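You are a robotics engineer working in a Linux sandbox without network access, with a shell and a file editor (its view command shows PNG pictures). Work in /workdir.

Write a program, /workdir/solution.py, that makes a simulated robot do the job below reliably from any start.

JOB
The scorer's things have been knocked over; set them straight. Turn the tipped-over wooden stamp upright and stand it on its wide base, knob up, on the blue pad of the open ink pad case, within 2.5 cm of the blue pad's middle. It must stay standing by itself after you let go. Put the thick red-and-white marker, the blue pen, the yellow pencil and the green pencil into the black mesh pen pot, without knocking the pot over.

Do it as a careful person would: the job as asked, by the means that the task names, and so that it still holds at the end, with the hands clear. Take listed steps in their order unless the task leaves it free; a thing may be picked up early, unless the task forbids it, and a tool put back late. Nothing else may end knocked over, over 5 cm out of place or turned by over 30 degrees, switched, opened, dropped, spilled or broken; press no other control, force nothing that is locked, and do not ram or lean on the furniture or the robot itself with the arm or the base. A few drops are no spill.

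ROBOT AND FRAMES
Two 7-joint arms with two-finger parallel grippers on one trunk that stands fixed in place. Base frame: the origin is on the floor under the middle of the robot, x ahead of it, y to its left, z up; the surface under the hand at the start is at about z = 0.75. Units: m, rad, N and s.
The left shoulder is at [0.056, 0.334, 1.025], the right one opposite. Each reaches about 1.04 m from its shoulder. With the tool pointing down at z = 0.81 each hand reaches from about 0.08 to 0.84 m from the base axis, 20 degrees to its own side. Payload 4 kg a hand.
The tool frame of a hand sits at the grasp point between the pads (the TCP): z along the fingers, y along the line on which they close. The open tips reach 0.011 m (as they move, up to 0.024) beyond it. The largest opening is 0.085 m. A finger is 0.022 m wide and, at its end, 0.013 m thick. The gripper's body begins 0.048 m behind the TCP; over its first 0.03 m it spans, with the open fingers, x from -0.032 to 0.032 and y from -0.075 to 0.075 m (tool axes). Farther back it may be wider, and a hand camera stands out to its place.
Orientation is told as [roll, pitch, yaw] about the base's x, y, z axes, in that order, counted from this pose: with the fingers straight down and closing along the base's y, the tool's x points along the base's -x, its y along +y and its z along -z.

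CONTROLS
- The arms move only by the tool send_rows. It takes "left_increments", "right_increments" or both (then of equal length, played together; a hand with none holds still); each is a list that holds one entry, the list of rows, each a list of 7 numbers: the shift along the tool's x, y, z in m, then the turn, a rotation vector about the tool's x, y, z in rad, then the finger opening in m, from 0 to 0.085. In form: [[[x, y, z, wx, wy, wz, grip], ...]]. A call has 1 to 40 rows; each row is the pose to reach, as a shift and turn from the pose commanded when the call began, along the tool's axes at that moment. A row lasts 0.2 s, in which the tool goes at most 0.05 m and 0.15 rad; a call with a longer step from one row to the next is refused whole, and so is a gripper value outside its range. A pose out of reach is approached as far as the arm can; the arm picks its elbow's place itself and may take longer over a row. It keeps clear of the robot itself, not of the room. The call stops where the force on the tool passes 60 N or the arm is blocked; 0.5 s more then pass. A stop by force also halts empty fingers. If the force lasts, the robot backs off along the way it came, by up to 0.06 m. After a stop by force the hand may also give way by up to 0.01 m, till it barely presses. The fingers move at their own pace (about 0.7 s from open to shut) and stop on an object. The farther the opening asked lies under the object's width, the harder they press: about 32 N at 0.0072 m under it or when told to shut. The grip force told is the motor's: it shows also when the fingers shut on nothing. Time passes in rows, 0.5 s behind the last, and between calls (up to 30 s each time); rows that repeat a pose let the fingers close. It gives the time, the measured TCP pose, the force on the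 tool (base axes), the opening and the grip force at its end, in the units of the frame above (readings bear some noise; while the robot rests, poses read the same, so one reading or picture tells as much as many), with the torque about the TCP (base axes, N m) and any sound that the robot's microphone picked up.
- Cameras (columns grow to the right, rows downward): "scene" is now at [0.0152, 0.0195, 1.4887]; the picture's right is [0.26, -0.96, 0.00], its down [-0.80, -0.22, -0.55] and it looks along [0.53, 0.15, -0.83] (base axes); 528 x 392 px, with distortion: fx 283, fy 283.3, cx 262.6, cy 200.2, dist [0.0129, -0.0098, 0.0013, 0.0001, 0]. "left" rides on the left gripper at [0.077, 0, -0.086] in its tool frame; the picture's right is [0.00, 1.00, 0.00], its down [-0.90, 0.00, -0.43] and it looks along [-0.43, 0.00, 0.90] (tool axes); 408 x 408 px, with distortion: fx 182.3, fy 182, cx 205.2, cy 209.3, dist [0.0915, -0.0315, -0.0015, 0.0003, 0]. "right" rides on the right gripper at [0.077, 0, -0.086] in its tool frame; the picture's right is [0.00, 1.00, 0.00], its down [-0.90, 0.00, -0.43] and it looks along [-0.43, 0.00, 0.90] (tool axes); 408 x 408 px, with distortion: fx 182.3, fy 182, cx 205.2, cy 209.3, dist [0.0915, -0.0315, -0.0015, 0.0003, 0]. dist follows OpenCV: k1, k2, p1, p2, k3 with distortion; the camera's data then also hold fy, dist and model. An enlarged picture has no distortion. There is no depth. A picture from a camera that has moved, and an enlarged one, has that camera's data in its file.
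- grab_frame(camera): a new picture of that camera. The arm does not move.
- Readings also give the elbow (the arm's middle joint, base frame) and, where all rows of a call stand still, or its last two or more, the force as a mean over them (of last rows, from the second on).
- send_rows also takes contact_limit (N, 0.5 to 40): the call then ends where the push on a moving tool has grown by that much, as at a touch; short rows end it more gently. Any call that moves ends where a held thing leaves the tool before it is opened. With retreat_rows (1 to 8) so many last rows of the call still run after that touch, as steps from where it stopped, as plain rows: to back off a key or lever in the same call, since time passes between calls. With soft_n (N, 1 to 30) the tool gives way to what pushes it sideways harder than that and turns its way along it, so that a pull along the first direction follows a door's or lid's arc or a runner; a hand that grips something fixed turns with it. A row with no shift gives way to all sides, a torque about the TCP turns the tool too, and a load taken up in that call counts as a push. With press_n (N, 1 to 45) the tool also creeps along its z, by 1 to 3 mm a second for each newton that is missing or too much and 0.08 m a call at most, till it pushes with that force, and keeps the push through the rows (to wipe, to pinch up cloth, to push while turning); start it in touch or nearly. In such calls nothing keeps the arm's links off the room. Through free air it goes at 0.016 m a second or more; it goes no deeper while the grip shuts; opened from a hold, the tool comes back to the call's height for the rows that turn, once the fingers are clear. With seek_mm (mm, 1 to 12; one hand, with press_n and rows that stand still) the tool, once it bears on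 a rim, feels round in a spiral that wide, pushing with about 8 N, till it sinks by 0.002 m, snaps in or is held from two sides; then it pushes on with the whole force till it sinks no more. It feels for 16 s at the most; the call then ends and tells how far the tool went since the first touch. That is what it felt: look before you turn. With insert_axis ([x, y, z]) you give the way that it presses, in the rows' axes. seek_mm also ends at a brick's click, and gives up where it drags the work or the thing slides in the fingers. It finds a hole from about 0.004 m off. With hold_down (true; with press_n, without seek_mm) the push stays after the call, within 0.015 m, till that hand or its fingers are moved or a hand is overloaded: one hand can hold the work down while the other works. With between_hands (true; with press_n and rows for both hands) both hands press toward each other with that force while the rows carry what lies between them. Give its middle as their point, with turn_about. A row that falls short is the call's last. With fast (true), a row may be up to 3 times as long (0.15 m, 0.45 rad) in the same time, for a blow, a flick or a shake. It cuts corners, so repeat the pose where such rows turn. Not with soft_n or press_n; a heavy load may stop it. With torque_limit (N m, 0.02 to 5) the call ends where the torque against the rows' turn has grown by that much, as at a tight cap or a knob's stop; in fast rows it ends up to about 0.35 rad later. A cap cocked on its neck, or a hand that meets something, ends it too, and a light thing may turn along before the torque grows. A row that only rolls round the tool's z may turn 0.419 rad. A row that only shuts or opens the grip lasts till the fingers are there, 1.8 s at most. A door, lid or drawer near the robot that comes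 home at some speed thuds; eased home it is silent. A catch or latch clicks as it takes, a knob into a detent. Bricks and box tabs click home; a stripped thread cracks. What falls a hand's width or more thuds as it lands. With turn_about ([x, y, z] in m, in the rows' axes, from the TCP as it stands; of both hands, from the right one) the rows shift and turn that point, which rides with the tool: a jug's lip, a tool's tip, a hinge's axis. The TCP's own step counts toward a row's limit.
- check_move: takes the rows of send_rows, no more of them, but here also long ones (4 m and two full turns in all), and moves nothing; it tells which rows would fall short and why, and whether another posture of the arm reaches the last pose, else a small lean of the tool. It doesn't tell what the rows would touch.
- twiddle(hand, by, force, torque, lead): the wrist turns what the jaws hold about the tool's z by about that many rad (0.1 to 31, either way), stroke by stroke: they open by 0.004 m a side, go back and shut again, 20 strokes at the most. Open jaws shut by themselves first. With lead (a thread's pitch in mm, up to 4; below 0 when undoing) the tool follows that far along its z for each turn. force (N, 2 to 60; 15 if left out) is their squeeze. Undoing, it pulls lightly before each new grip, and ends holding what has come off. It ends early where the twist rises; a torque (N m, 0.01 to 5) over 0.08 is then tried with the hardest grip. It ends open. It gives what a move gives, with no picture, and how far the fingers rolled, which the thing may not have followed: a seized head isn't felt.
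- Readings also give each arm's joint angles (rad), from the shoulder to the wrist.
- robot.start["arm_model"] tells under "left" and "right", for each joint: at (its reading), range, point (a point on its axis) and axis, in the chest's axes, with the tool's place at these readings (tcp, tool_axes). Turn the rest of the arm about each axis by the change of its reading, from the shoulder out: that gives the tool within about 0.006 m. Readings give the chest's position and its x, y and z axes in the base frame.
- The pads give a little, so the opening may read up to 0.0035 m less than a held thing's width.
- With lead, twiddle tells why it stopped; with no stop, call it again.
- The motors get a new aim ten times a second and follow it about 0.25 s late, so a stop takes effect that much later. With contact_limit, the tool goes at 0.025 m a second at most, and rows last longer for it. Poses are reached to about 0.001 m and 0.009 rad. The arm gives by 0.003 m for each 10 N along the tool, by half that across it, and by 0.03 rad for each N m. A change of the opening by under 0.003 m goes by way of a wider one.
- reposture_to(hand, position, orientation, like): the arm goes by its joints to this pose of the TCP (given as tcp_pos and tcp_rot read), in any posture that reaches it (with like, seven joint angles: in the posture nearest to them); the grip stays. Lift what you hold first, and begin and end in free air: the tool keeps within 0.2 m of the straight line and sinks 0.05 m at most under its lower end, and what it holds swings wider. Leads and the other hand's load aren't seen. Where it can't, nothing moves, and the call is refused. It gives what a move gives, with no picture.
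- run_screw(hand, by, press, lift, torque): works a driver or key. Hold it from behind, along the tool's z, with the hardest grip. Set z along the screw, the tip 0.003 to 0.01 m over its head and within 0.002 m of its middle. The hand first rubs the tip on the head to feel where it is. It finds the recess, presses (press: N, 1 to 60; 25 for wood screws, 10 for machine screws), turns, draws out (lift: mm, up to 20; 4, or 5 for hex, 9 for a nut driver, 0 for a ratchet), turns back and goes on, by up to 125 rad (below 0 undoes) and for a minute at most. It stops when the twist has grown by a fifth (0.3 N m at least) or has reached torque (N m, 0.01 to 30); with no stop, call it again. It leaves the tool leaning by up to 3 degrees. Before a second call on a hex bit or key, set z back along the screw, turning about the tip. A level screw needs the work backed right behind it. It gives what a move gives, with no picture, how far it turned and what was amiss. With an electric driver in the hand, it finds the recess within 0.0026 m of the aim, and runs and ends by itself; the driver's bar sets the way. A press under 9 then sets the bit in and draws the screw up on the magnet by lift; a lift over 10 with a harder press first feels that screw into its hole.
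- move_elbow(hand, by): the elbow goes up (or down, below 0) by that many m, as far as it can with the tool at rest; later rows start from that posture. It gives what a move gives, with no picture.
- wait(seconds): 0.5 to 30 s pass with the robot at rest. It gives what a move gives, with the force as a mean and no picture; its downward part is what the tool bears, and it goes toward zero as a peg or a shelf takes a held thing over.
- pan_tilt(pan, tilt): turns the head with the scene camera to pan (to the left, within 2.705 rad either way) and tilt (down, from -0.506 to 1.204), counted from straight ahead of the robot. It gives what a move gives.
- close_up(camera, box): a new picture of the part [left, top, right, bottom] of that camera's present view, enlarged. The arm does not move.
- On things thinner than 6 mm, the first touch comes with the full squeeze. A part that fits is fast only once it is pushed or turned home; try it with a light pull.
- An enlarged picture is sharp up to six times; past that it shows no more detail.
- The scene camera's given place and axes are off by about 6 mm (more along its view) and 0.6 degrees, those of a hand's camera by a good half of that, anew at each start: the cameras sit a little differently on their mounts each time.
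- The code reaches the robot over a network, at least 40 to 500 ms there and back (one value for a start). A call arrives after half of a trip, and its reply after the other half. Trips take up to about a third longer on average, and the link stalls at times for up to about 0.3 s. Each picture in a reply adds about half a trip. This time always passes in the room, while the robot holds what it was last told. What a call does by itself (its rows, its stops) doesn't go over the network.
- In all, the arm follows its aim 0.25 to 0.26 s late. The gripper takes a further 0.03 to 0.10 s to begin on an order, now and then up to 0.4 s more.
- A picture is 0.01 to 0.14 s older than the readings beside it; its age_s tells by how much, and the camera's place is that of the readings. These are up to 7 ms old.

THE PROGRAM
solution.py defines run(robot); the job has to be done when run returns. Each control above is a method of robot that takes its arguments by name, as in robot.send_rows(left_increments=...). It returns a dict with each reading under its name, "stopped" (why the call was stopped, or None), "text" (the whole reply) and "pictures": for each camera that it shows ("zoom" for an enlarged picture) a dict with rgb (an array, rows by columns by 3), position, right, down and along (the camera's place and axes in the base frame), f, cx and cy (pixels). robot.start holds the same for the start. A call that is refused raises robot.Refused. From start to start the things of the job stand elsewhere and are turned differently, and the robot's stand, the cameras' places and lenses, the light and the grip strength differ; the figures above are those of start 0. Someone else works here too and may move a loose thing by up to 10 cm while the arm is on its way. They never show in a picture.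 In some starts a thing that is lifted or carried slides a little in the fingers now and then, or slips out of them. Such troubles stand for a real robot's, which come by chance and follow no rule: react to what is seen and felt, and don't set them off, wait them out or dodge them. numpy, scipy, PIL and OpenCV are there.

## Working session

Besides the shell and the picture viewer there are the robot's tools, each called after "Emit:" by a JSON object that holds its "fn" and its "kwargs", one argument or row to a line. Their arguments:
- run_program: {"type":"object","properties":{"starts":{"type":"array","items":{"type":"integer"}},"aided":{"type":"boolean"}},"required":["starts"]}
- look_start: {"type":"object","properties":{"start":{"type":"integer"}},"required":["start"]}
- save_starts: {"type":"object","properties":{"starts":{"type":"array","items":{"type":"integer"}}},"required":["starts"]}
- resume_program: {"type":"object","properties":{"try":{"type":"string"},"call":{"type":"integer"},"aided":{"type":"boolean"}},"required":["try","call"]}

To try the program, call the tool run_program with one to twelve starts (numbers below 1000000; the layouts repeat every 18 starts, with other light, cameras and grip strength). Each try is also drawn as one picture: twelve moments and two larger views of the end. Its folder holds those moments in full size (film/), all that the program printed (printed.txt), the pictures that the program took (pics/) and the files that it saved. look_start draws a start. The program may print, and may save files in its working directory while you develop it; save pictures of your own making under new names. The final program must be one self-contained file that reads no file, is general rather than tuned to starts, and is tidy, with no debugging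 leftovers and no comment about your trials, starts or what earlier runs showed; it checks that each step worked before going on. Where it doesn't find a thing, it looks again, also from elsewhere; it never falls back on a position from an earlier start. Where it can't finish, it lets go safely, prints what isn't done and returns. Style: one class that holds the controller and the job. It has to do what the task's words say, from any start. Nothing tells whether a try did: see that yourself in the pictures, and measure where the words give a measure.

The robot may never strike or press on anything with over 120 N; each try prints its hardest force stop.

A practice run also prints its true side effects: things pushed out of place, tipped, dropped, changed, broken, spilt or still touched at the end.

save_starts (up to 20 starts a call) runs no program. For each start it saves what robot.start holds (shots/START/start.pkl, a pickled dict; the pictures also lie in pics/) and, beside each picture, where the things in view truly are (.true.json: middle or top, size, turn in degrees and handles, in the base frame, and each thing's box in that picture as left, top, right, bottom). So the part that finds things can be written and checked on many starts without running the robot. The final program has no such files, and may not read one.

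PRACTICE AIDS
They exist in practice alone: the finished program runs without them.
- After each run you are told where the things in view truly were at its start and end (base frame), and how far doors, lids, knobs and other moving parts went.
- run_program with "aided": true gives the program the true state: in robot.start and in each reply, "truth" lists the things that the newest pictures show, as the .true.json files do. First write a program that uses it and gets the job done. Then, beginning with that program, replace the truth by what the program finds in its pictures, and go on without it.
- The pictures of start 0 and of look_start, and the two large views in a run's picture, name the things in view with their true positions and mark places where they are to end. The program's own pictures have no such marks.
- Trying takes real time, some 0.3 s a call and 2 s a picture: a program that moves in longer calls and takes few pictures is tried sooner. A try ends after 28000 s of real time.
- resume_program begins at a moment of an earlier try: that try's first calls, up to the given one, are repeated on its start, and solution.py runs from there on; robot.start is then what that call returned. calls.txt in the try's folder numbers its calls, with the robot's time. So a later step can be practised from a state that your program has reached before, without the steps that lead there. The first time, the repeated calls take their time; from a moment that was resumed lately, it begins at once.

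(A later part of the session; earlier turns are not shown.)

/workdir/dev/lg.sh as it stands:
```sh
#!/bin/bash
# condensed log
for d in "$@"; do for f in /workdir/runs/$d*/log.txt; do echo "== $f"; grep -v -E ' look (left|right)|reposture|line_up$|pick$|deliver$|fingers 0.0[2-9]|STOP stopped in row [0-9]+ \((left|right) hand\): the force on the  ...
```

Emit:
{"fn": "run_program", "kwargs": {
  "starts": [0,2,11],
  "aided": true
}}

```text
start 0: the program crashed; ended at 17 s after 6 calls; force stops 0; side effects: none; picture: runs/013_start0/film.png
truly, at the start (base frame, m): rubber stamp middle [0.546, 0.219, 0.766], turned 9.0 degrees; ink pad top [0.499, 0.173, 0.764], turned 100.0 degrees; marker pen middle [0.609, 0.703, 0.759], turned -171.0 degrees; pen pot middle [0.5, -0.107, 0.799], turned 94.0 degrees; pen middle [0.43, 0.348, 0.755], turned 80.0 degrees; pencil middle [0.532, -0.298, 0.754], turned -165.0 degrees; pencil middle [0.401, -0.142, 0.754], turned 115.0 degrees; dial middle [0.535, 0.301, 0.798], turned to 0.0 degrees (shut 0.0, open 355.0); kitchen timer middle [0.535, 0.301, 0.767], turned -91.0 degrees; ink pad middle [0.463, 0.167, 0.758], turned 100.0 degrees; top brick middle [0.725, 0.214, 0.787], turned -92.0 degrees; middle brick middle [0.725, 0.214, 0.777], turned -92.0 degrees; lower brick middle [0.725, 0.214, 0.768], turned -92.0 degrees; block middle [0.717, 0.214, 0.758], turned -92.0 degrees; disc middle [0.728, 0.274, 0.756], turned -40.0 degrees
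truly, at the end (base frame, m): rubber stamp middle [0.546, 0.219, 0.766], turned 9.0 degrees; ink pad top [0.499, 0.173, 0.764], turned 100.0 degrees; marker pen middle [0.609, 0.703, 0.759], turned -171.0 degrees; pen pot middle [0.5, -0.107, 0.799], turned 94.0 degrees; pen middle [0.43, 0.348, 0.755], turned 80.0 degrees; pencil middle [0.532, -0.298, 0.754], turned -165.0 degrees; pencil middle [0.401, -0.142, 0.754], turned 115.0 degrees; dial middle [0.535, 0.301, 0.798], turned to 0.0 degrees (shut 0.0, open 355.0); kitchen timer middle [0.535, 0.301, 0.767], turned -91.0 degrees; ink pad middle [0.463, 0.167, 0.758], turned 100.0 degrees
truly, parts that move: dial turns from 0 (shut) to 355 (open) degrees: 0 at the start, 0 to 0 on the way, 0 at the end
Traceback (most recent call last):
  File "/workdir/dev/wrap.py", line 84, in run
    d=Dev(R); (job or Dev.work)(d)
              ~~~~~~~~~~~~~~~~~^^^
  File "/workdir/dev/sol.py", line 1121, in work
    self.survey()
    ~~~~~~~~~~~^^
  File "/workdir/dev/wrap.py", line 64, in g
    r=f(s,*a,**k); R.depth-=1
  File "/workdir/dev/sol.py", line 819, in survey
    self.spot(name, groups, area)
    ~~~~~~~~~^^^^^^^^^^^^^^^^^^^^
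  File "/workdir/dev/wrap.py", line 49, in spot
    t0=time.process_time(); r=super().spot(name,groups,area)
                              ~~~~~~~~~~~~^^^^^^^^^^^^^^^^^^
  File "/workdir/dev/sol.py", line 798, in spot
    fits += [search(name, views, area, pad, self.rng) for views in groups]
             ~~~~~~^^^^^^^^^^^^^^^^^^^^^^^^^^^^^^^^^^
  File "/workdir/dev/sol.py", line 454, in search
    return max((refine(name, pose, views, pad, rng) for _, pose in starts[:4]),
  File "/workdir/dev/sol.py", line 454, in <genexpr>
    return max((refine(name, pose, views, pad, rng) for _, pose in starts[:4]),
                ~~~~~~^^^^^^^^^^^^^^^^^^^^^^^^^^^^^
  File "/workdir/dev/wrap.py", line 76, in g
    r=f(*a,**k); m=fmt(a,r)
                   ~~~^^^^^
  File "/workdir/dev/wrap.py", line 82, in <lambda>
    spy('refine',lambda a,r:(f"{a[0]} {r[1]:.2f} d {np.round((r[0]-a[1])[:3,3]*1000)} "+terr(R,a[0],r[0])) if sys._getframe(2).f_code.co_namein ('pick','line_up') else None)
                                                                                                              ^^^^^^^^^^^^^^^^^^^^^^^^^^^^^^^^^
AttributeError: 'code' object has no attribute 'co_namein'. Did you mean: 'co_name'?

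start 2: the program crashed; ended at 20 s after 6 calls; force stops 0; side effects: none; picture: runs/013_start2/film.png
truly, at the start (base frame, m): rubber stamp middle [0.6, 0.218, 0.769], turned 29.0 degrees; ink pad top [0.641, 0.123, 0.766], turned 24.0 degrees; marker pen middle [0.54, 0.689, 0.759], turned 130.0 degrees; pen pot middle [0.533, -0.095, 0.799], turned 71.0 degrees; pen middle [0.604, 0.492, 0.755], turned 10.0 degrees; pencil middle [0.622, -0.26, 0.754], turned 34.0 degrees; pencil middle [0.432, -0.18, 0.754], turned -96.0 degrees; dial middle [0.585, 0.3, 0.798], turned to 0.0 degrees (shut 0.0, open 355.0); kitchen timer middle [0.585, 0.3, 0.767], turned -90.0 degrees; ink pad middle [0.626, 0.156, 0.76], turned 24.0 degrees
truly, at the end (base frame, m): rubber stamp middle [0.6, 0.218, 0.769], turned 29.0 degrees; ink pad top [0.641, 0.123, 0.766], turned 24.0 degrees; marker pen middle [0.54, 0.689, 0.759], turned 130.0 degrees; pen pot middle [0.533, -0.095, 0.799], turned 71.0 degrees; pen middle [0.604, 0.492, 0.755], turned 10.0 degrees; pencil middle [0.622, -0.26, 0.754], turned 34.0 degrees; pencil middle [0.432, -0.18, 0.754], turned -96.0 degrees; dial middle [0.585, 0.3, 0.798], turned to 0.0 degrees (shut 0.0, open 355.0); kitchen timer middle [0.585, 0.3, 0.767], turned -90.0 degrees
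truly, parts that move: dial turns from 0 (shut) to 355 (open) degrees: 0 at the start, 0 to 0 on the way, 0 at the end
Traceback (most recent call last):
  File "/workdir/dev/wrap.py", line 84, in run
    d=Dev(R); (job or Dev.work)(d)
              ~~~~~~~~~~~~~~~~~^^^
  File "/workdir/dev/sol.py", line 1121, in work
    self.survey()
    ~~~~~~~~~~~^^
  File "/workdir/dev/wrap.py", line 64, in g
    r=f(s,*a,**k); R.depth-=1
  File "/workdir/dev/sol.py", line 819, in survey
    self.spot(name, groups, area)
    ~~~~~~~~~^^^^^^^^^^^^^^^^^^^^
  File "/workdir/dev/wrap.py", line 49, in spot
    t0=time.process_time(); r=super().spot(name,groups,area)
                              ~~~~~~~~~~~~^^^^^^^^^^^^^^^^^^
  File "/workdir/dev/sol.py", line 798, in spot
    fits += [search(name, views, area, pad, self.rng) for views in groups]
             ~~~~~~^^^^^^^^^^^^^^^^^^^^^^^^^^^^^^^^^^
  File "/workdir/dev/sol.py", line 454, in search
    return max((refine(name, pose, views, pad, rng) for _, pose in starts[:4]),
  File "/workdir/dev/sol.py", line 454, in <genexpr>
    return max((refine(name, pose, views, pad, rng) for _, pose in starts[:4]),
                ~~~~~~^^^^^^^^^^^^^^^^^^^^^^^^^^^^^
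  File "/workdir/dev/wrap.py", line 76, in g
    r=f(*a,**k); m=fmt(a,r)
                   ~~~^^^^^
  File "/workdir/dev/wrap.py", line 82, in <lambda>
    spy('refine',lambda a,r:(f"{a[0]} {r[1]:.2f} d {np.round((r[0]-a[1])[:3,3]*1000)} "+terr(R,a[0],r[0])) if sys._getframe(2).f_code.co_namein ('pick','line_up') else None)
                                                                                                              ^^^^^^^^^^^^^^^^^^^^^^^^^^^^^^^^^
AttributeError: 'code' object has no attribute 'co_namein'. Did you mean: 'co_name'?

start 11: the program crashed; ended at 21 s after 6 calls; force stops 0; side effects: none; picture: runs/013_start11/film.png
truly, at the start (base frame, m): rubber stamp middle [0.586, 0.151, 0.789], turned 14.0 degrees; ink pad top [0.624, 0.018, 0.764], turned 5.0 degrees; marker pen middle [0.468, 0.432, 0.759], turned -5.0 degrees; pen pot middle [0.653, -0.216, 0.799], turned -131.0 degrees; pen middle [0.65, 0.51, 0.755], turned 148.0 degrees; pencil middle [0.657, -0.42, 0.754], turned 81.0 degrees; pencil middle [0.577, -0.372, 0.754], turned -58.0 degrees; dial middle [0.585, 0.2, 0.798], turned to 0.0 degrees (shut 0.0, open 355.0); kitchen timer middle [0.585, 0.2, 0.767], turned -90.0 degrees; camera shutter middle [0.823, 0.091, 1.225], slid to 0.022 (shut 0.0, open 0.022); ink pad middle [0.621, 0.054, 0.758], turned 5.0 degrees
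truly, at the end (base frame, m): rubber stamp middle [0.586, 0.151, 0.789], turned 14.0 degrees; ink pad top [0.624, 0.018, 0.764], turned 5.0 degrees; marker pen middle [0.468, 0.432, 0.759], turned -5.0 degrees; pen pot middle [0.653, -0.216, 0.799], turned -131.0 degrees; pen middle [0.65, 0.51, 0.755], turned 148.0 degrees; pencil middle [0.657, -0.42, 0.754], turned 81.0 degrees; pencil middle [0.577, -0.372, 0.754], turned -58.0 degrees; dial middle [0.585, 0.2, 0.798], turned to 0.0 degrees (shut 0.0, open 355.0); kitchen timer middle [0.585, 0.2, 0.767], turned -90.0 degrees
truly, parts that move: dial turns from 0 (shut) to 355 (open) degrees: 0 at the start, 0 to 0 on the way, 0 at the end; camera shutter slides from 0 (shut) to 22 (open) mm: 22 at the start, 22 to 22 on the way, 22 at the end
Traceback (most recent call last):
  File "/workdir/dev/wrap.py", line 84, in run
    d=Dev(R); (job or Dev.work)(d)
              ~~~~~~~~~~~~~~~~~^^^
  File "/workdir/dev/sol.py", line 1121, in work
    self.survey()
    ~~~~~~~~~~~^^
  File "/workdir/dev/wrap.py", line 64, in g
    r=f(s,*a,**k); R.depth-=1
  File "/workdir/dev/sol.py", line 819, in survey
    self.spot(name, groups, area)
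    ~~~~~~~~~^^^^^^^^^^^^^^^^^^^^
  File "/workdir/dev/wrap.py", line 49, in spot
    t0=time.process_time(); r=super().spot(name,groups,area)
                              ~~~~~~~~~~~~^^^^^^^^^^^^^^^^^^
  File "/workdir/dev/sol.py", line 798, in spot
    fits += [search(name, views, area, pad, self.rng) for views in groups]
             ~~~~~~^^^^^^^^^^^^^^^^^^^^^^^^^^^^^^^^^^
  File "/workdir/dev/sol.py", line 454, in search
    return max((refine(name, pose, views, pad, rng) for _, pose in starts[:4]),
  File "/workdir/dev/sol.py", line 454, in <genexpr>
    return max((refine(name, pose, views, pad, rng) for _, pose in starts[:4]),
                ~~~~~~^^^^^^^^^^^^^^^^^^^^^^^^^^^^^
  File "/workdir/dev/wrap.py", line 76, in g
    r=f(*a,**k); m=fmt(a,r)
                   ~~~^^^^^
  File "/workdir/dev/wrap.py", line 82, in <lambda>
    spy('refine',lambda a,r:(f"{a[0]} {r[1]:.2f} d {np.round((r[0]-a[1])[:3,3]*1000)} "+terr(R,a[0],r[0])) if sys._getframe(2).f_code.co_namein ('pick','line_up') else None)
                                                                                                              ^^^^^^^^^^^^^^^^^^^^^^^^^^^^^^^^^
AttributeError: 'code' object has no attribute 'co_namein'. Did you mean: 'co_name'?
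```

```bash
cd /workdir && sed -i "s/co_namein/co_name in/" dev/wrap.py && python3 -m pyflakes dev/sol.py 2>&1 | head
```

```text
python3.13: No module named pyflakes
```

Emit:
{"fn": "run_program", "kwargs": {
  "starts": [0,2,11],
  "aided": true
}}

```text
start 0: the program ran to its end; ended at 363 s after 144 calls; force stops 0; side effects: none; picture: runs/014_start0/film.png
truly, at the start (base frame, m): rubber stamp middle [0.546, 0.219, 0.766], turned 9.0 degrees; ink pad top [0.499, 0.173, 0.764], turned 100.0 degrees; marker pen middle [0.609, 0.703, 0.759], turned -171.0 degrees; pen pot middle [0.5, -0.107, 0.799], turned 94.0 degrees; pen middle [0.43, 0.348, 0.755], turned 80.0 degrees; pencil middle [0.532, -0.298, 0.754], turned -165.0 degrees; pencil middle [0.401, -0.142, 0.754], turned 115.0 degrees; dial middle [0.535, 0.301, 0.798], turned to 0.0 degrees (shut 0.0, open 355.0); kitchen timer middle [0.535, 0.301, 0.767], turned -91.0 degrees; ink pad middle [0.463, 0.167, 0.758], turned 100.0 degrees; top brick middle [0.725, 0.214, 0.787], turned -92.0 degrees; middle brick middle [0.725, 0.214, 0.777], turned -92.0 degrees; lower brick middle [0.725, 0.214, 0.768], turned -92.0 degrees; block middle [0.717, 0.214, 0.758], turned -92.0 degrees; disc middle [0.728, 0.274, 0.756], turned -40.0 degrees
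truly, at the end (base frame, m): rubber stamp middle [0.496, 0.173, 0.803], turned 90.0 degrees; ink pad top [0.499, 0.173, 0.764], turned 100.0 degrees; marker pen middle [0.488, -0.09, 0.821], turned 121.0 degrees; pen pot middle [0.5, -0.107, 0.799], turned 94.0 degrees; pen middle [0.508, -0.107, 0.813], turned -126.0 degrees; pencil middle [0.524, -0.104, 0.829], turned 57.0 degrees; pencil middle [0.509, -0.106, 0.831], turned 35.0 degrees
truly, parts that move: dial turns from 0 (shut) to 355 (open) degrees: 0 at the start, 0 to 0 on the way, 0 at the end; read key slides from 0 (shut) to 2 (open) mm: -0 at the start, -0 to -0 on the way, -0 at the end; hint key slides from 0 (shut) to 2 (open) mm: -0 at the start, -0 to -0 on the way, -0 at the end; new key slides from 0 (shut) to 2 (open) mm: -0 at the start, -0 to -0 on the way, -0 at the end; save key slides from 0 (shut) to 2 (open) mm: -0 at the start, -0 to -0 on the way, -0 at the end; level dial turns from 0 (shut) to 70 (open) degrees: 0 at the start, 0 to 0 on the way, 0 at the end; kitchen scale tare button slides from 0 (shut) to 2 (open) mm: -0 at the start, -0 to -0 on the way, -0 at the end
All is in its place.

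start 2: the program ran to its end; ended at 354 s after 124 calls; force stops 0; side effects: none; picture: runs/014_start2/film.png
truly, at the start (base frame, m): rubber stamp middle [0.6, 0.218, 0.769], turned 29.0 degrees; ink pad top [0.641, 0.123, 0.766], turned 24.0 degrees; marker pen middle [0.54, 0.689, 0.759], turned 130.0 degrees; pen pot middle [0.533, -0.095, 0.799], turned 71.0 degrees; pen middle [0.604, 0.492, 0.755], turned 10.0 degrees; pencil middle [0.622, -0.26, 0.754], turned 34.0 degrees; pencil middle [0.432, -0.18, 0.754], turned -96.0 degrees; dial middle [0.585, 0.3, 0.798], turned to 0.0 degrees (shut 0.0, open 355.0); kitchen timer middle [0.585, 0.3, 0.767], turned -90.0 degrees; ink pad middle [0.626, 0.156, 0.76], turned 24.0 degrees
truly, at the end (base frame, m): rubber stamp middle [0.644, 0.12, 0.805], turned 42.0 degrees; ink pad top [0.64, 0.123, 0.766], turned 24.0 degrees; marker pen middle [0.543, -0.114, 0.821], turned 109.0 degrees; pen pot middle [0.533, -0.095, 0.799], turned 71.0 degrees; pen middle [0.523, -0.095, 0.813], turned 59.0 degrees; pencil middle [0.52, -0.091, 0.829], turned 25.0 degrees; pencil middle [0.55, -0.107, 0.83], turned -51.0 degrees
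truly, parts that move: dial turns from 0 (shut) to 355 (open) degrees: 0 at the start, 0 to 0 on the way, 0 at the end; read key slides from 0 (shut) to 2 (open) mm: -0 at the start, -0 to -0 on the way, -0 at the end; hint key slides from 0 (shut) to 2 (open) mm: -0 at the start, -0 to -0 on the way, -0 at the end; new key slides from 0 (shut) to 2 (open) mm: -0 at the start, -0 to -0 on the way, -0 at the end; save key slides from 0 (shut) to 2 (open) mm: -0 at the start, -0 to -0 on the way, -0 at the end; level dial turns from 0 (shut) to 70 (open) degrees: 0 at the start, 0 to 0 on the way, 0 at the end
All is in its place.

start 11: the program ran to its end; ended at 823 s after 286 calls; force stops 0; side effects: none; picture: runs/014_start11/film.png
truly, at the start (base frame, m): rubber stamp middle [0.586, 0.151, 0.789], turned 14.0 degrees; ink pad top [0.624, 0.018, 0.764], turned 5.0 degrees; marker pen middle [0.468, 0.432, 0.759], turned -5.0 degrees; pen pot middle [0.653, -0.216, 0.799], turned -131.0 degrees; pen middle [0.65, 0.51, 0.755], turned 148.0 degrees; pencil middle [0.657, -0.42, 0.754], turned 81.0 degrees; pencil middle [0.577, -0.372, 0.754], turned -58.0 degrees; dial middle [0.585, 0.2, 0.798], turned to 0.0 degrees (shut 0.0, open 355.0); kitchen timer middle [0.585, 0.2, 0.767], turned -90.0 degrees; camera shutter middle [0.823, 0.091, 1.225], slid to 0.022 (shut 0.0, open 0.022); ink pad middle [0.621, 0.054, 0.758], turned 5.0 degrees
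truly, at the end (base frame, m): rubber stamp middle [0.586, 0.151, 0.789], turned 14.0 degrees; ink pad top [0.624, 0.018, 0.764], turned 5.0 degrees; marker pen middle [0.649, -0.2, 0.82], turned 85.0 degrees; pen pot middle [0.653, -0.216, 0.799], turned -131.0 degrees; pen middle [0.647, -0.218, 0.813], turned 176.0 degrees; pencil middle [0.67, -0.225, 0.826], turned 119.0 degrees; pencil middle [0.664, -0.223, 0.83], turned -165.0 degrees
truly, parts that move: dial turns from 0 (shut) to 355 (open) degrees: 0 at the start, 0 to 0 on the way, 0 at the end; camera shutter slides from 0 (shut) to 22 (open) mm: 22 at the start, 22 to 22 on the way, 22 at the end; read key slides from 0 (shut) to 2 (open) mm: -0 at the start, -0 to -0 on the way, -0 at the end; hint key slides from 0 (shut) to 2 (open) mm: -0 at the start, -0 to -0 on the way, -0 at the end; new key slides from 0 (shut) to 2 (open) mm: -0 at the start, -0 to -0 on the way, -0 at the end; save key slides from 0 (shut) to 2 (open) mm: -0 at the start, -0 to -0 on the way, -0 at the end; level dial turns from 0 (shut) to 70 (open) degrees: 0 at the start, 0 to 0 on the way, 0 at the end
Not done: stamp
```

```bash
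cd /workdir; dev/lg.sh 014_start0 014_start2; dev/lg.sh 014_start11 | head -50
```

```text
== /workdir/runs/014_start0/log.txt
 0 0.0 mount {'left': array([-0.1, 0.1, 1.7]), 'right': array([-0.1, 0.4, 0.6])}
 0 0.0 survey
 6 16.4 put_away stamp
 9 41.6 spot stamp True 0.96 [0.545 0.219 0.766] tilt 89 err [-1 0 0]  1s
 10 41.6 PLAN stamp left 6.6 RELOC 11@100->11@110 open 0.084 at [0.541 0.242 0.792] to [0.582 0.078 0.792]
 14 58.8 refine stamp 0.61 d [-0. -4. -0.] [0.545 0.215 0.767] tilt 88 err [-1 -4 1] 
 15 60.7 fingers 0.0 -> 0.0623 tcp [0.54 0.243 0.789]
 19 70.8 follow short by [0. 0. 7.] 0.01 rad w 0.0623 F [0.0, -0.3, 0.5]
 21 73.7 put_away stamp
 23 76.9 spot stamp True 0.96 [0.59 0.056 0.766] tilt 90 err [-1 0 0]  1s
 25 82.7 PLAN stamp right 0.8 38@111->52@-2 open 0.055 at [0.601 0.026 0.778] to [0.485 0.173 0.836]
 29 93.6 refine stamp 0.71 d [ 0. -1. -0.] [0.59 0.054 0.766] tilt 90 err [-1 -2 0] 
 30 95.1 fingers 0.0 -> 0.0306 tcp [0.602 0.026 0.775]
 35 106.8 refine_held d [ 0.1 0. -0. ] [-0. 0. 0.] 0.73 [0.493 0.173 0.819] tilt 0 err [1 0 1] 
 35 106.8 refine ink pad 0.75 d [-3. 0. 0.] [0.494 0.172 0.765] tilt 0 err [-5 -1 1] 
 36 109.0 follow short by [-1. -0. 11.] 0.01 rad w 0.0306 F [-0.1, -0.1, 1.2]
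 38 112.4 check_pad
 42 123.0 spot ink pad True 0.89 [0.498 0.174 0.765] tilt 0 err [-1 1 1]  0s
 42 123.0 spot stamp True 0.79 [0.497 0.174 0.804] tilt 0 err [1 1 1]  1s
 42 123.0 put_away marker
 44 128.0 spot marker True 0.98 [0.609 0.704 0.759] tilt 90 err [0 1 0]  0s
 45 128.0 PLAN marker left 1.4 36@9->53@-82 open 0.040 at [0.565 0.697 0.777] to [ 0.494 -0.087 0.875]
 48 138.9 follow short by [-1. -1. 1.] 0.00 rad w 0.04 F [0.3, -0.2, 0.6]
 50 140.4 refine marker 1.00 d [ 1. -1. -0.] [0.61 0.703 0.759] tilt 90 err [1 0 0] 
 51 141.9 fingers 0.0 -> 0.0203 tcp [0.564 0.696 0.777]
 57 157.2 refine_held d [ 1. -0. 0.7] [0. 0. 0.] 0.73 [ 0.495 -0.106 0.919] tilt 2 err [ 0 0 -2] 
 57 157.2 refine pen pot 0.61 d [-1. -0. 0.] [ 0.498 -0.106 0.799] tilt 0 err [-2 1 0] 
 60 166.3 check_pot marker
 63 174.7 spot pen pot True 0.66 [ 0.499 -0.107 0.799] tilt 0 err [-1 0 0]  0s
 63 174.7 search_in_pot marker 0.36 [ 0.493 -0.102 0.822] tilt 174 err [-5 3 1] 
 64 177.1 follow short by [ -1. -55. -1.] 0.20 rad w 0.0847 F [-0.2, -0.6, -0.3]
 65 178.5 follow short by [ 0. 0. -27.] 0.01 rad w 0.0847 F [0.5, -0.1, -0.7]
 66 178.5 spot pen pot True 0.70 [ 0.499 -0.107 0.799] tilt 0 err [-1 0 0]  0s
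 66 178.5 search_in_pot marker 0.52 [ 0.496 -0.1 0.821] tilt 170 err [-2 5 0] 
 66 178.5 potted {'marker'}
 66 178.5 put_away blue pen
 69 185.4 spot blue pen True 0.92 [0.429 0.349 0.755] tilt 90 err [-1 1 0]  0s
 71 190.9 PLAN blue pen right 2.7 30@80->64@92 open 0.032 at [0.421 0.301 0.778] to [ 0.493 -0.147 0.895]
 74 204.9 follow short by [1. 1. 2.] 0.00 rad w 0.0323 F [0.3, 0.8, -0.3]
 76 206.5 refine blue pen 0.89 d [-0. 1. -0.] [0.429 0.35 0.755] tilt 90 err [-1 2 0] 
 77 207.9 fingers 0.0 -> 0.0122 tcp [0.422 0.301 0.777]
 83 223.9 refine_held d [0.8 0. 0.5] [0. 0. 0.] 0.39 [ 0.495 -0.127 0.923] tilt 173 err [ 0 1 -3] 
 83 223.9 refine pen pot 0.62 d [-0. -3. 0.] [ 0.499 -0.11 0.799] tilt 0 err [-1 -3 0] 
 86 232.1 check_pot blue pen
 88 236.7 spot pen pot True 0.67 [ 0.499 -0.107 0.799] tilt 0 err [-1 0 0]  0s
 88 236.7 search_in_pot marker 0.29 [ 0.517 -0.094 0.819] tilt 164 err [20 10 -3] 
 88 236.7 search_in_pot blue pen 0.69 [ 0.524 -0.097 0.823] tilt 167 err [13 12 9] 
 88 236.7 potted {'blue pen', 'marker'}
 88 236.7 put_away yellow pencil
 90 239.7 spot yellow pencil True 0.95 [ 0.531 -0.298 0.754] tilt 90 err [-1 0 0]  0s
 91 239.7 PLAN yellow pencil right 5.0 20@16->75@104 open 0.030 at [ 0.475 -0.314 0.778] to [ 0.499 -0.15 0.904]
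 94 251.7 follow short by [-1. -0. 2.] 0.00 rad w 0.0295 F [0.6, -0.5, 0.4]
 96 253.2 refine yellow pencil 0.91 d [-2. -0. 1.] [ 0.529 -0.299 0.755] tilt 91 err [-3 -1 1] 
 97 254.6 fingers 0.0 -> 0.0068 tcp [ 0.474 -0.315 0.778]
 98 256.6 pick = False
100 259.5 put_away yellow pencil
102 261.4 spot yellow pencil True 0.93 [ 0.529 -0.297 0.754] tilt 90 err [-1 0 0]  0s
103 261.4 PLAN yellow pencil right 5.3 20@15->66@93 open 0.030 at [ 0.484 -0.309 0.778] to [ 0.516 -0.143 0.915]
106 273.4 follow short by [0. 0. 2.] 0.00 rad w 0.0303 F [-0.6, 0.4, 0.1]
108 275.0 refine yellow pencil 0.87 d [0. 0. 0.] [ 0.529 -0.297 0.754] tilt 90 err [-1 0 0] 
109 276.4 fingers 0.0 -> 0.0077 tcp [ 0.484 -0.309 0.777]
115 291.0 refine_held d [5. 0. 1.8] [0. 0. 0.] 0.59 [ 0.517 -0.12 0.933] tilt 6 err [-1 -1 -4] 
115 291.0 refine pen pot 0.41 d [-0. -3. 0.] [ 0.499 -0.11 0.799] tilt 0 err [-1 -3 0] 
118 299.2 check_pot yellow pencil
120 303.8 spot pen pot True 0.64 [ 0.499 -0.107 0.799] tilt 0 err [-1 0 0]  0s
120 303.8 search_in_pot blue pen 0.66 [ 0.518 -0.101 0.82 ] tilt 21 err [10 7 7] 
120 303.8 search_in_pot marker 0.27 [ 0.513 -0.094 0.819] tilt 164 err [19 7 -3] 
120 303.8 search_in_pot yellow pencil 0.92 [ 0.523 -0.105 0.828] tilt 31 err [-1 -1 -1] 
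120 303.8 potted {'yellow pencil', 'blue pen', 'marker'}
120 303.8 put_away green pencil
122 306.7 spot green pencil True 0.82 [ 0.398 -0.135 0.754] tilt 90 err [-3 7 0]  0s
123 306.7 PLAN green pencil right 2.0 36@-65->55@104 open 0.030 at [ 0.37 -0.074 0.777] to [ 0.503 -0.147 0.929]
126 319.3 follow short by [-0. -1. 2.] 0.00 rad w 0.0302 F [0.3, -1.0, 0.5]
128 320.9 refine green pencil 0.80 d [-2. 1. 0.] [ 0.396 -0.134 0.754] tilt 90 err [-5 8 0] 
129 322.3 fingers 0.0 -> 0.0066 tcp [ 0.371 -0.075 0.778]
134 336.5 refine_held d [ 1.9 -0. 1.4] [0. 0. 0.] 0.56 [ 0.497 -0.124 0.937] tilt 174 err [ 0 -1 6] 
134 336.5 refine pen pot 0.55 d [-1. -2. 0.] [ 0.498 -0.11 0.799] tilt 0 err [-2 -3 0] 
137 344.6 check_pot green pencil
139 348.8 spot pen pot True 0.53 [ 0.498 -0.107 0.799] tilt 0 err [-2 0 0]  1s
139 348.8 search_in_pot yellow pencil 0.72 [ 0.523 -0.104 0.831] tilt 32 err [-1 0 2] 
139 348.8 search_in_pot blue pen 0.66 [ 0.526 -0.089 0.825] tilt 175 err [18 18 12] 
139 348.8 search_in_pot marker 0.58 [ 0.488 -0.093 0.819] tilt 16 err [ 0 -3 -2] 
139 348.8 search_in_pot green pencil 0.89 [ 0.528 -0.093 0.84 ] tilt 173 err [ 4 11 11] 
139 348.8 potted {'yellow pencil', 'blue pen', 'green pencil', 'marker'}
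139 348.8 check_pad
142 358.2 spot ink pad True 0.89 [0.498 0.174 0.765] tilt 0 err [-1 1 1]  0s
142 358.2 spot stamp True 0.77 [0.497 0.174 0.804] tilt 0 err [1 1 1]  1s
143 363.1 END
== /workdir/runs/014_start2/log.txt
 0 0.0 mount {'left': array([-1.3, 2.6, 5.4]), 'right': array([ 2.8, -0.2, -2.3])}
 0 0.0 survey
 6 17.4 put_away stamp
 9 45.0 spot stamp True 0.97 [0.599 0.217 0.769] tilt 84 err [-1 -1 0]  1s
 10 45.0 PLAN stamp left 1.5 24@119->60@-48 open 0.055 at [0.613 0.192 0.786] to [0.636 0.13 0.834]
 15 60.8 refine stamp 0.76 d [2. 2. 1.] [0.6 0.218 0.77 ] tilt 85 err [0 0 1] 
 16 63.1 fingers 0.0 -> 0.0308 tcp [0.613 0.193 0.781]
 21 75.1 refine_held d [ 1.2 0. -1.1] [-1. 0. 0.] 0.68 [0.642 0.123 0.818] tilt 2 err [-1 1 0] 
 21 75.1 refine ink pad 0.69 d [-4. 5. 0.] [0.641 0.125 0.765] tilt 0 err [ 0 2 -1] 
 22 78.3 follow short by [-1. -1. 11.] 0.01 rad w 0.0308 F [-1.0, 0.4, 0.5]
 24 81.7 check_pad
 27 88.5 spot ink pad True 0.83 [0.64 0.122 0.765] tilt 0 err [ 0 -1 -1]  0s
 27 88.5 spot stamp True 0.92 [0.644 0.119 0.804] tilt 0 err [ 0 -1 -1]  1s
 27 88.5 put_away marker
 29 93.9 spot marker True 0.97 [0.539 0.687 0.759] tilt 90 err [-1 -2 0]  0s
 30 93.9 PLAN marker left 1.2 36@128->46@-65 open 0.040 at [0.567 0.652 0.777] to [ 0.532 -0.089 0.876]
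 35 109.9 refine marker 0.83 d [1. 3. 0.] [0.54 0.69 0.759] tilt 90 err [0 1 0] 
 36 112.5 fingers 0.0 -> 0.0169 tcp [0.568 0.651 0.776]
 42 128.6 refine_held d [-0.3 -0. -0.2] [0. 0. 0.] 0.67 [ 0.539 -0.108 0.921] tilt 172 err [-2 3 1] 
 42 128.6 refine pen pot 0.64 d [-2. 2. 0.] [ 0.532 -0.095 0.799] tilt 0 err [-1 0 0] 
 45 139.2 check_pot marker
 49 149.8 spot pen pot True 0.64 [ 0.534 -0.095 0.799] tilt 0 err [1 0 0]  0s
 49 149.8 search_in_pot marker 0.38 [ 0.537 -0.098 0.819] tilt 163 err [-1 1 -2] 
 51 153.3 spot pen pot True 0.69 [ 0.533 -0.096 0.799] tilt 0 err [ 0 -1 0]  0s
 51 153.3 search_in_pot marker 0.67 [ 0.54 -0.118 0.821] tilt 6 err [ 2 -19 0] 
 51 153.3 potted {'marker'}
 51 153.3 put_away blue pen
 54 162.2 spot blue pen True 0.99 [0.606 0.493 0.755] tilt 90 err [2 1 0]  0s
 55 162.2 PLAN blue pen left 4.5 20@9->65@-73 open 0.032 at [0.575 0.488 0.778] to [ 0.528 -0.075 0.87 ]
 59 174.0 refine blue pen 0.99 d [ 0. -2. -0.] [0.606 0.491 0.755] tilt 90 err [ 2 -1 0] 
 60 176.2 fingers 0.0 -> 0.0119 tcp [0.573 0.487 0.777]
 65 191.1 follow short by [ 1. -4. 34.] 0.01 rad w 0.0119 F [-0.5, -0.3, -0.1]
 67 193.3 spot pen pot True 0.53 [ 0.532 -0.094 0.799] tilt 0 err [-1 1 0]  1s
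 72 203.7 refine_held d [ 0.8 -0. 0.3] [0. 0. 0.] 0.55 [ 0.527 -0.098 0.924] tilt 174 err [ 0 1 -2] 
 72 203.7 refine pen pot 0.66 d [ 0. -0. 0.] [ 0.532 -0.094 0.799] tilt 0 err [-1 1 0] 
 75 213.7 check_pot blue pen
 79 223.8 spot pen pot True 0.49 [ 0.533 -0.095 0.799] tilt 0 err [0 0 0]  1s
 79 223.8 search_in_pot marker 0.40 [ 0.539 -0.099 0.817] tilt 160 err [ 1 0 -4] 
 79 223.8 search_in_pot blue pen 0.93 [ 0.52 -0.105 0.82 ] tilt 159 err [-5 -9 7] 
 79 223.8 potted {'blue pen', 'marker'}
 79 223.8 put_away yellow pencil
 81 228.2 spot yellow pencil True 0.87 [ 0.626 -0.259 0.754] tilt 90 err [4 1 0]  0s
 82 228.2 PLAN yellow pencil right 1.5 36@35->56@67 open 0.030 at [ 0.571 -0.297 0.777] to [ 0.514 -0.109 0.919]
 85 241.0 follow short by [1. 1. 2.] 0.01 rad w 0.0306 F [-0.2, 0.3, 0.0]
 87 242.9 refine yellow pencil 0.89 d [ 1. 2. -0.] [ 0.627 -0.257 0.754] tilt 90 err [5 3 0] 
 88 245.0 fingers 0.0 -> 0.0075 tcp [ 0.572 -0.297 0.777]
 94 261.6 refine_held d [3.8 0. 2.7] [0. 0. 0.] 0.61 [ 0.516 -0.087 0.933] tilt 12 err [ 2 -1 -10] 
 94 261.6 refine pen pot 0.65 d [-3. -3. 0.] [ 0.531 -0.098 0.799] tilt 0 err [-2 -3 0] 
 97 272.2 check_pot yellow pencil
 99 277.2 spot pen pot True 0.56 [ 0.533 -0.096 0.799] tilt 0 err [ 0 -1 0]  0s
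 99 277.2 search_in_pot blue pen 0.90 [ 0.512 -0.117 0.824] tilt 7 err [-12 -21 11] 
 99 277.2 search_in_pot marker 0.24 [ 0.526 -0.097 0.812] tilt 149 err [-12 2 -9] 
 99 277.2 search_in_pot yellow pencil 0.85 [ 0.503 -0.107 0.84 ] tilt 178 err [-20 -13 11] 
 99 277.2 potted {'yellow pencil', 'blue pen', 'marker'}
 99 277.2 put_away green pencil
101 281.2 spot green pencil True 0.77 [ 0.431 -0.184 0.754] tilt 90 err [-1 -4 0]  0s
102 281.2 PLAN green pencil right 2.2 30@84->67@89 open 0.030 at [ 0.424 -0.248 0.778] to [ 0.552 -0.126 0.909]
105 296.7 follow short by [1. 0. 2.] 0.01 rad w 0.0305 F [-0.8, -0.2, 0.1]
107 298.6 refine green pencil 0.81 d [-0. 4. 0.] [ 0.431 -0.18 0.754] tilt 90 err [-1 0 0] 
108 300.8 fingers 0.0 -> 0.0066 tcp [ 0.425 -0.247 0.778]
114 321.3 refine_held d [1.9 0. 1.1] [0. 0. 0.] 0.34 [ 0.557 -0.108 0.935] tilt 12 err [-1 -1 -3] 
114 321.3 refine pen pot 0.55 d [-2. -3. 0.] [ 0.531 -0.099 0.799] tilt 0 err [-2 -4 0] 
117 332.0 check_pot green pencil
120 337.9 spot pen pot True 0.56 [ 0.534 -0.095 0.799] tilt 0 err [1 0 0]  0s
120 337.9 search_in_pot yellow pencil 0.83 [ 0.506 -0.097 0.84 ] tilt 178 err [-14 -6 11] 
120 337.9 search_in_pot blue pen 0.93 [ 0.514 -0.107 0.82 ] tilt 158 err [ -9 -12 7] 
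120 337.9 search_in_pot marker 0.84 [ 0.54 -0.114 0.82 ] tilt 167 err [-3 0 -1] 
120 337.9 search_in_pot green pencil 0.84 [ 0.554 -0.113 0.833] tilt 25 err [ 4 -6 3] 
120 337.9 potted {'green pencil', 'yellow pencil', 'blue pen', 'marker'}
120 337.9 check_pad
123 348.1 spot ink pad True 0.85 [0.64 0.122 0.765] tilt 0 err [ 0 -1 -1]  0s
123 348.1 spot stamp True 0.92 [0.644 0.119 0.804] tilt 0 err [ 0 -1 -1]  1s
124 353.6 END
== /workdir/runs/014_start11/log.txt
 0 0.0 mount {'left': array([ 3.7, -0.3, 1.1]), 'right': array([-0.9, 0.6, 2.3])}
 0 0.0 survey
 6 18.1 put_away stamp
 9 46.1 spot stamp True 0.91 [0.586 0.149 0.789] tilt 0 err [ 0 -2 0]  1s
 10 46.1 PLAN stamp left 0.3 15@-90->15@-99 open 0.055 at [0.586 0.153 0.826] to [0.624 0.026 0.841]
 14 62.8 refine stamp 0.29 d [-0. 3. 0.] [0.586 0.152 0.789] tilt 0 err [0 1 0] 
 14 62.8 pick = False
 16 66.9 put_away stamp
 18 71.1 spot stamp True 0.90 [0.587 0.15 0.789] tilt 0 err [ 1 -1 0]  1s
 19 71.1 PLAN stamp left 0.3 15@-90->15@-98 open 0.055 at [0.587 0.154 0.826] to [0.624 0.026 0.841]
 23 87.3 refine stamp 0.27 d [-1. 1. 0.] [0.587 0.151 0.789] tilt 0 err [1 0 0] 
 23 87.3 pick = False
 25 91.5 put_away stamp
 27 95.7 spot stamp True 0.90 [0.587 0.15 0.789] tilt 0 err [ 1 -1 0]  1s
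 28 95.7 PLAN stamp left 0.3 15@-90->15@-99 open 0.055 at [0.587 0.154 0.826] to [0.624 0.026 0.841]
 32 112.2 refine stamp 0.30 d [-0. -1. 0.] [0.586 0.149 0.789] tilt 0 err [ 0 -2 0] 
 32 112.2 pick = False
 34 116.3 put_away stamp
 36 120.5 spot stamp True 0.88 [0.587 0.15 0.789] tilt 0 err [ 1 -1 0]  1s
 37 120.5 PLAN stamp left 0.3 15@-90->15@-99 open 0.055 at [0.587 0.154 0.826] to [0.624 0.026 0.841]
 41 135.8 refine stamp 0.30 d [-0. 0. 0.] [0.586 0.15 0.789] tilt 0 err [ 0 -1 0] 
 41 135.8 pick = False
 43 139.9 put_away stamp
 45 144.1 spot stamp True 0.88 [0.587 0.15 0.789] tilt 0 err [ 1 -1 0]  1s
 46 144.1 PLAN stamp left 0.3 15@-90->15@-97 open 0.055 at [0.587 0.154 0.826] to [0.624 0.026 0.841]
 50 160.8 refine stamp 0.28 d [-2. 2. 0.] [0.586 0.152 0.789] tilt 0 err [0 1 0] 
 50 160.8 pick = False
 52 164.9 put_away stamp
 54 169.1 spot stamp True 0.89 [0.587 0.15 0.789] tilt 0 err [ 1 -1 0]  1s
 55 169.1 PLAN stamp left 0.3 15@-90->15@-98 open 0.055 at [0.587 0.154 0.826] to [0.624 0.026 0.841]
 59 185.4 refine stamp 0.28 d [-1. 0. 0.] [0.586 0.15 0.789] tilt 0 err [ 0 -1 0] 
 59 185.4 pick = False
 61 189.7 put_away stamp
 63 193.9 spot stamp True 0.90 [0.587 0.149 0.789] tilt 0 err [ 1 -2 0]  1s
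 64 193.9 PLAN stamp left 0.3 15@-90->15@-100 open 0.055 at [0.587 0.153 0.826] to [0.624 0.026 0.841]
 68 210.2 refine stamp 0.29 d [-1. 4. 0.] [0.586 0.153 0.789] tilt 0 err [0 2 0] 
 68 210.2 pick = False
 70 214.3 put_away marker
 72 218.5 spot marker True 0.90 [0.469 0.431 0.759] tilt 90 err [ 1 -1 0]  0s
 73 218.5 PLAN marker left 5.9 36@174->54@-88 open 0.040 at [0.514 0.426 0.777] to [ 0.651 -0.197 0.874]
 78 236.1 refine marker 0.86 d [-2. 2. 0.] [0.467 0.433 0.759] tilt 90 err [-1 1 0] 
 79 238.7 fingers 0.0 -> 0.0201 tcp [0.514 0.427 0.776]
 81 248.9 STOP stopped in row 33 (left hand): the held thing left the tool; the commanded pose is now the measured one
 81 248.9 HEARD heard: thud
 81 248.9 follow short by [-1. 9. -2.] 0.04 rad w 0.0 F [0.2, -0.8, 1.2]
 83 252.6 check_pot marker
 86 261.6 spot pen pot True 0.76 [ 0.652 -0.215 0.799] tilt 0 err [-1 1 0]  0s
 86 261.6 search_in_pot marker 0.05 [ 0.672 -0.217 0.821] tilt 162 err [-13 -94 61] 
 86 261.6 potted set()
```

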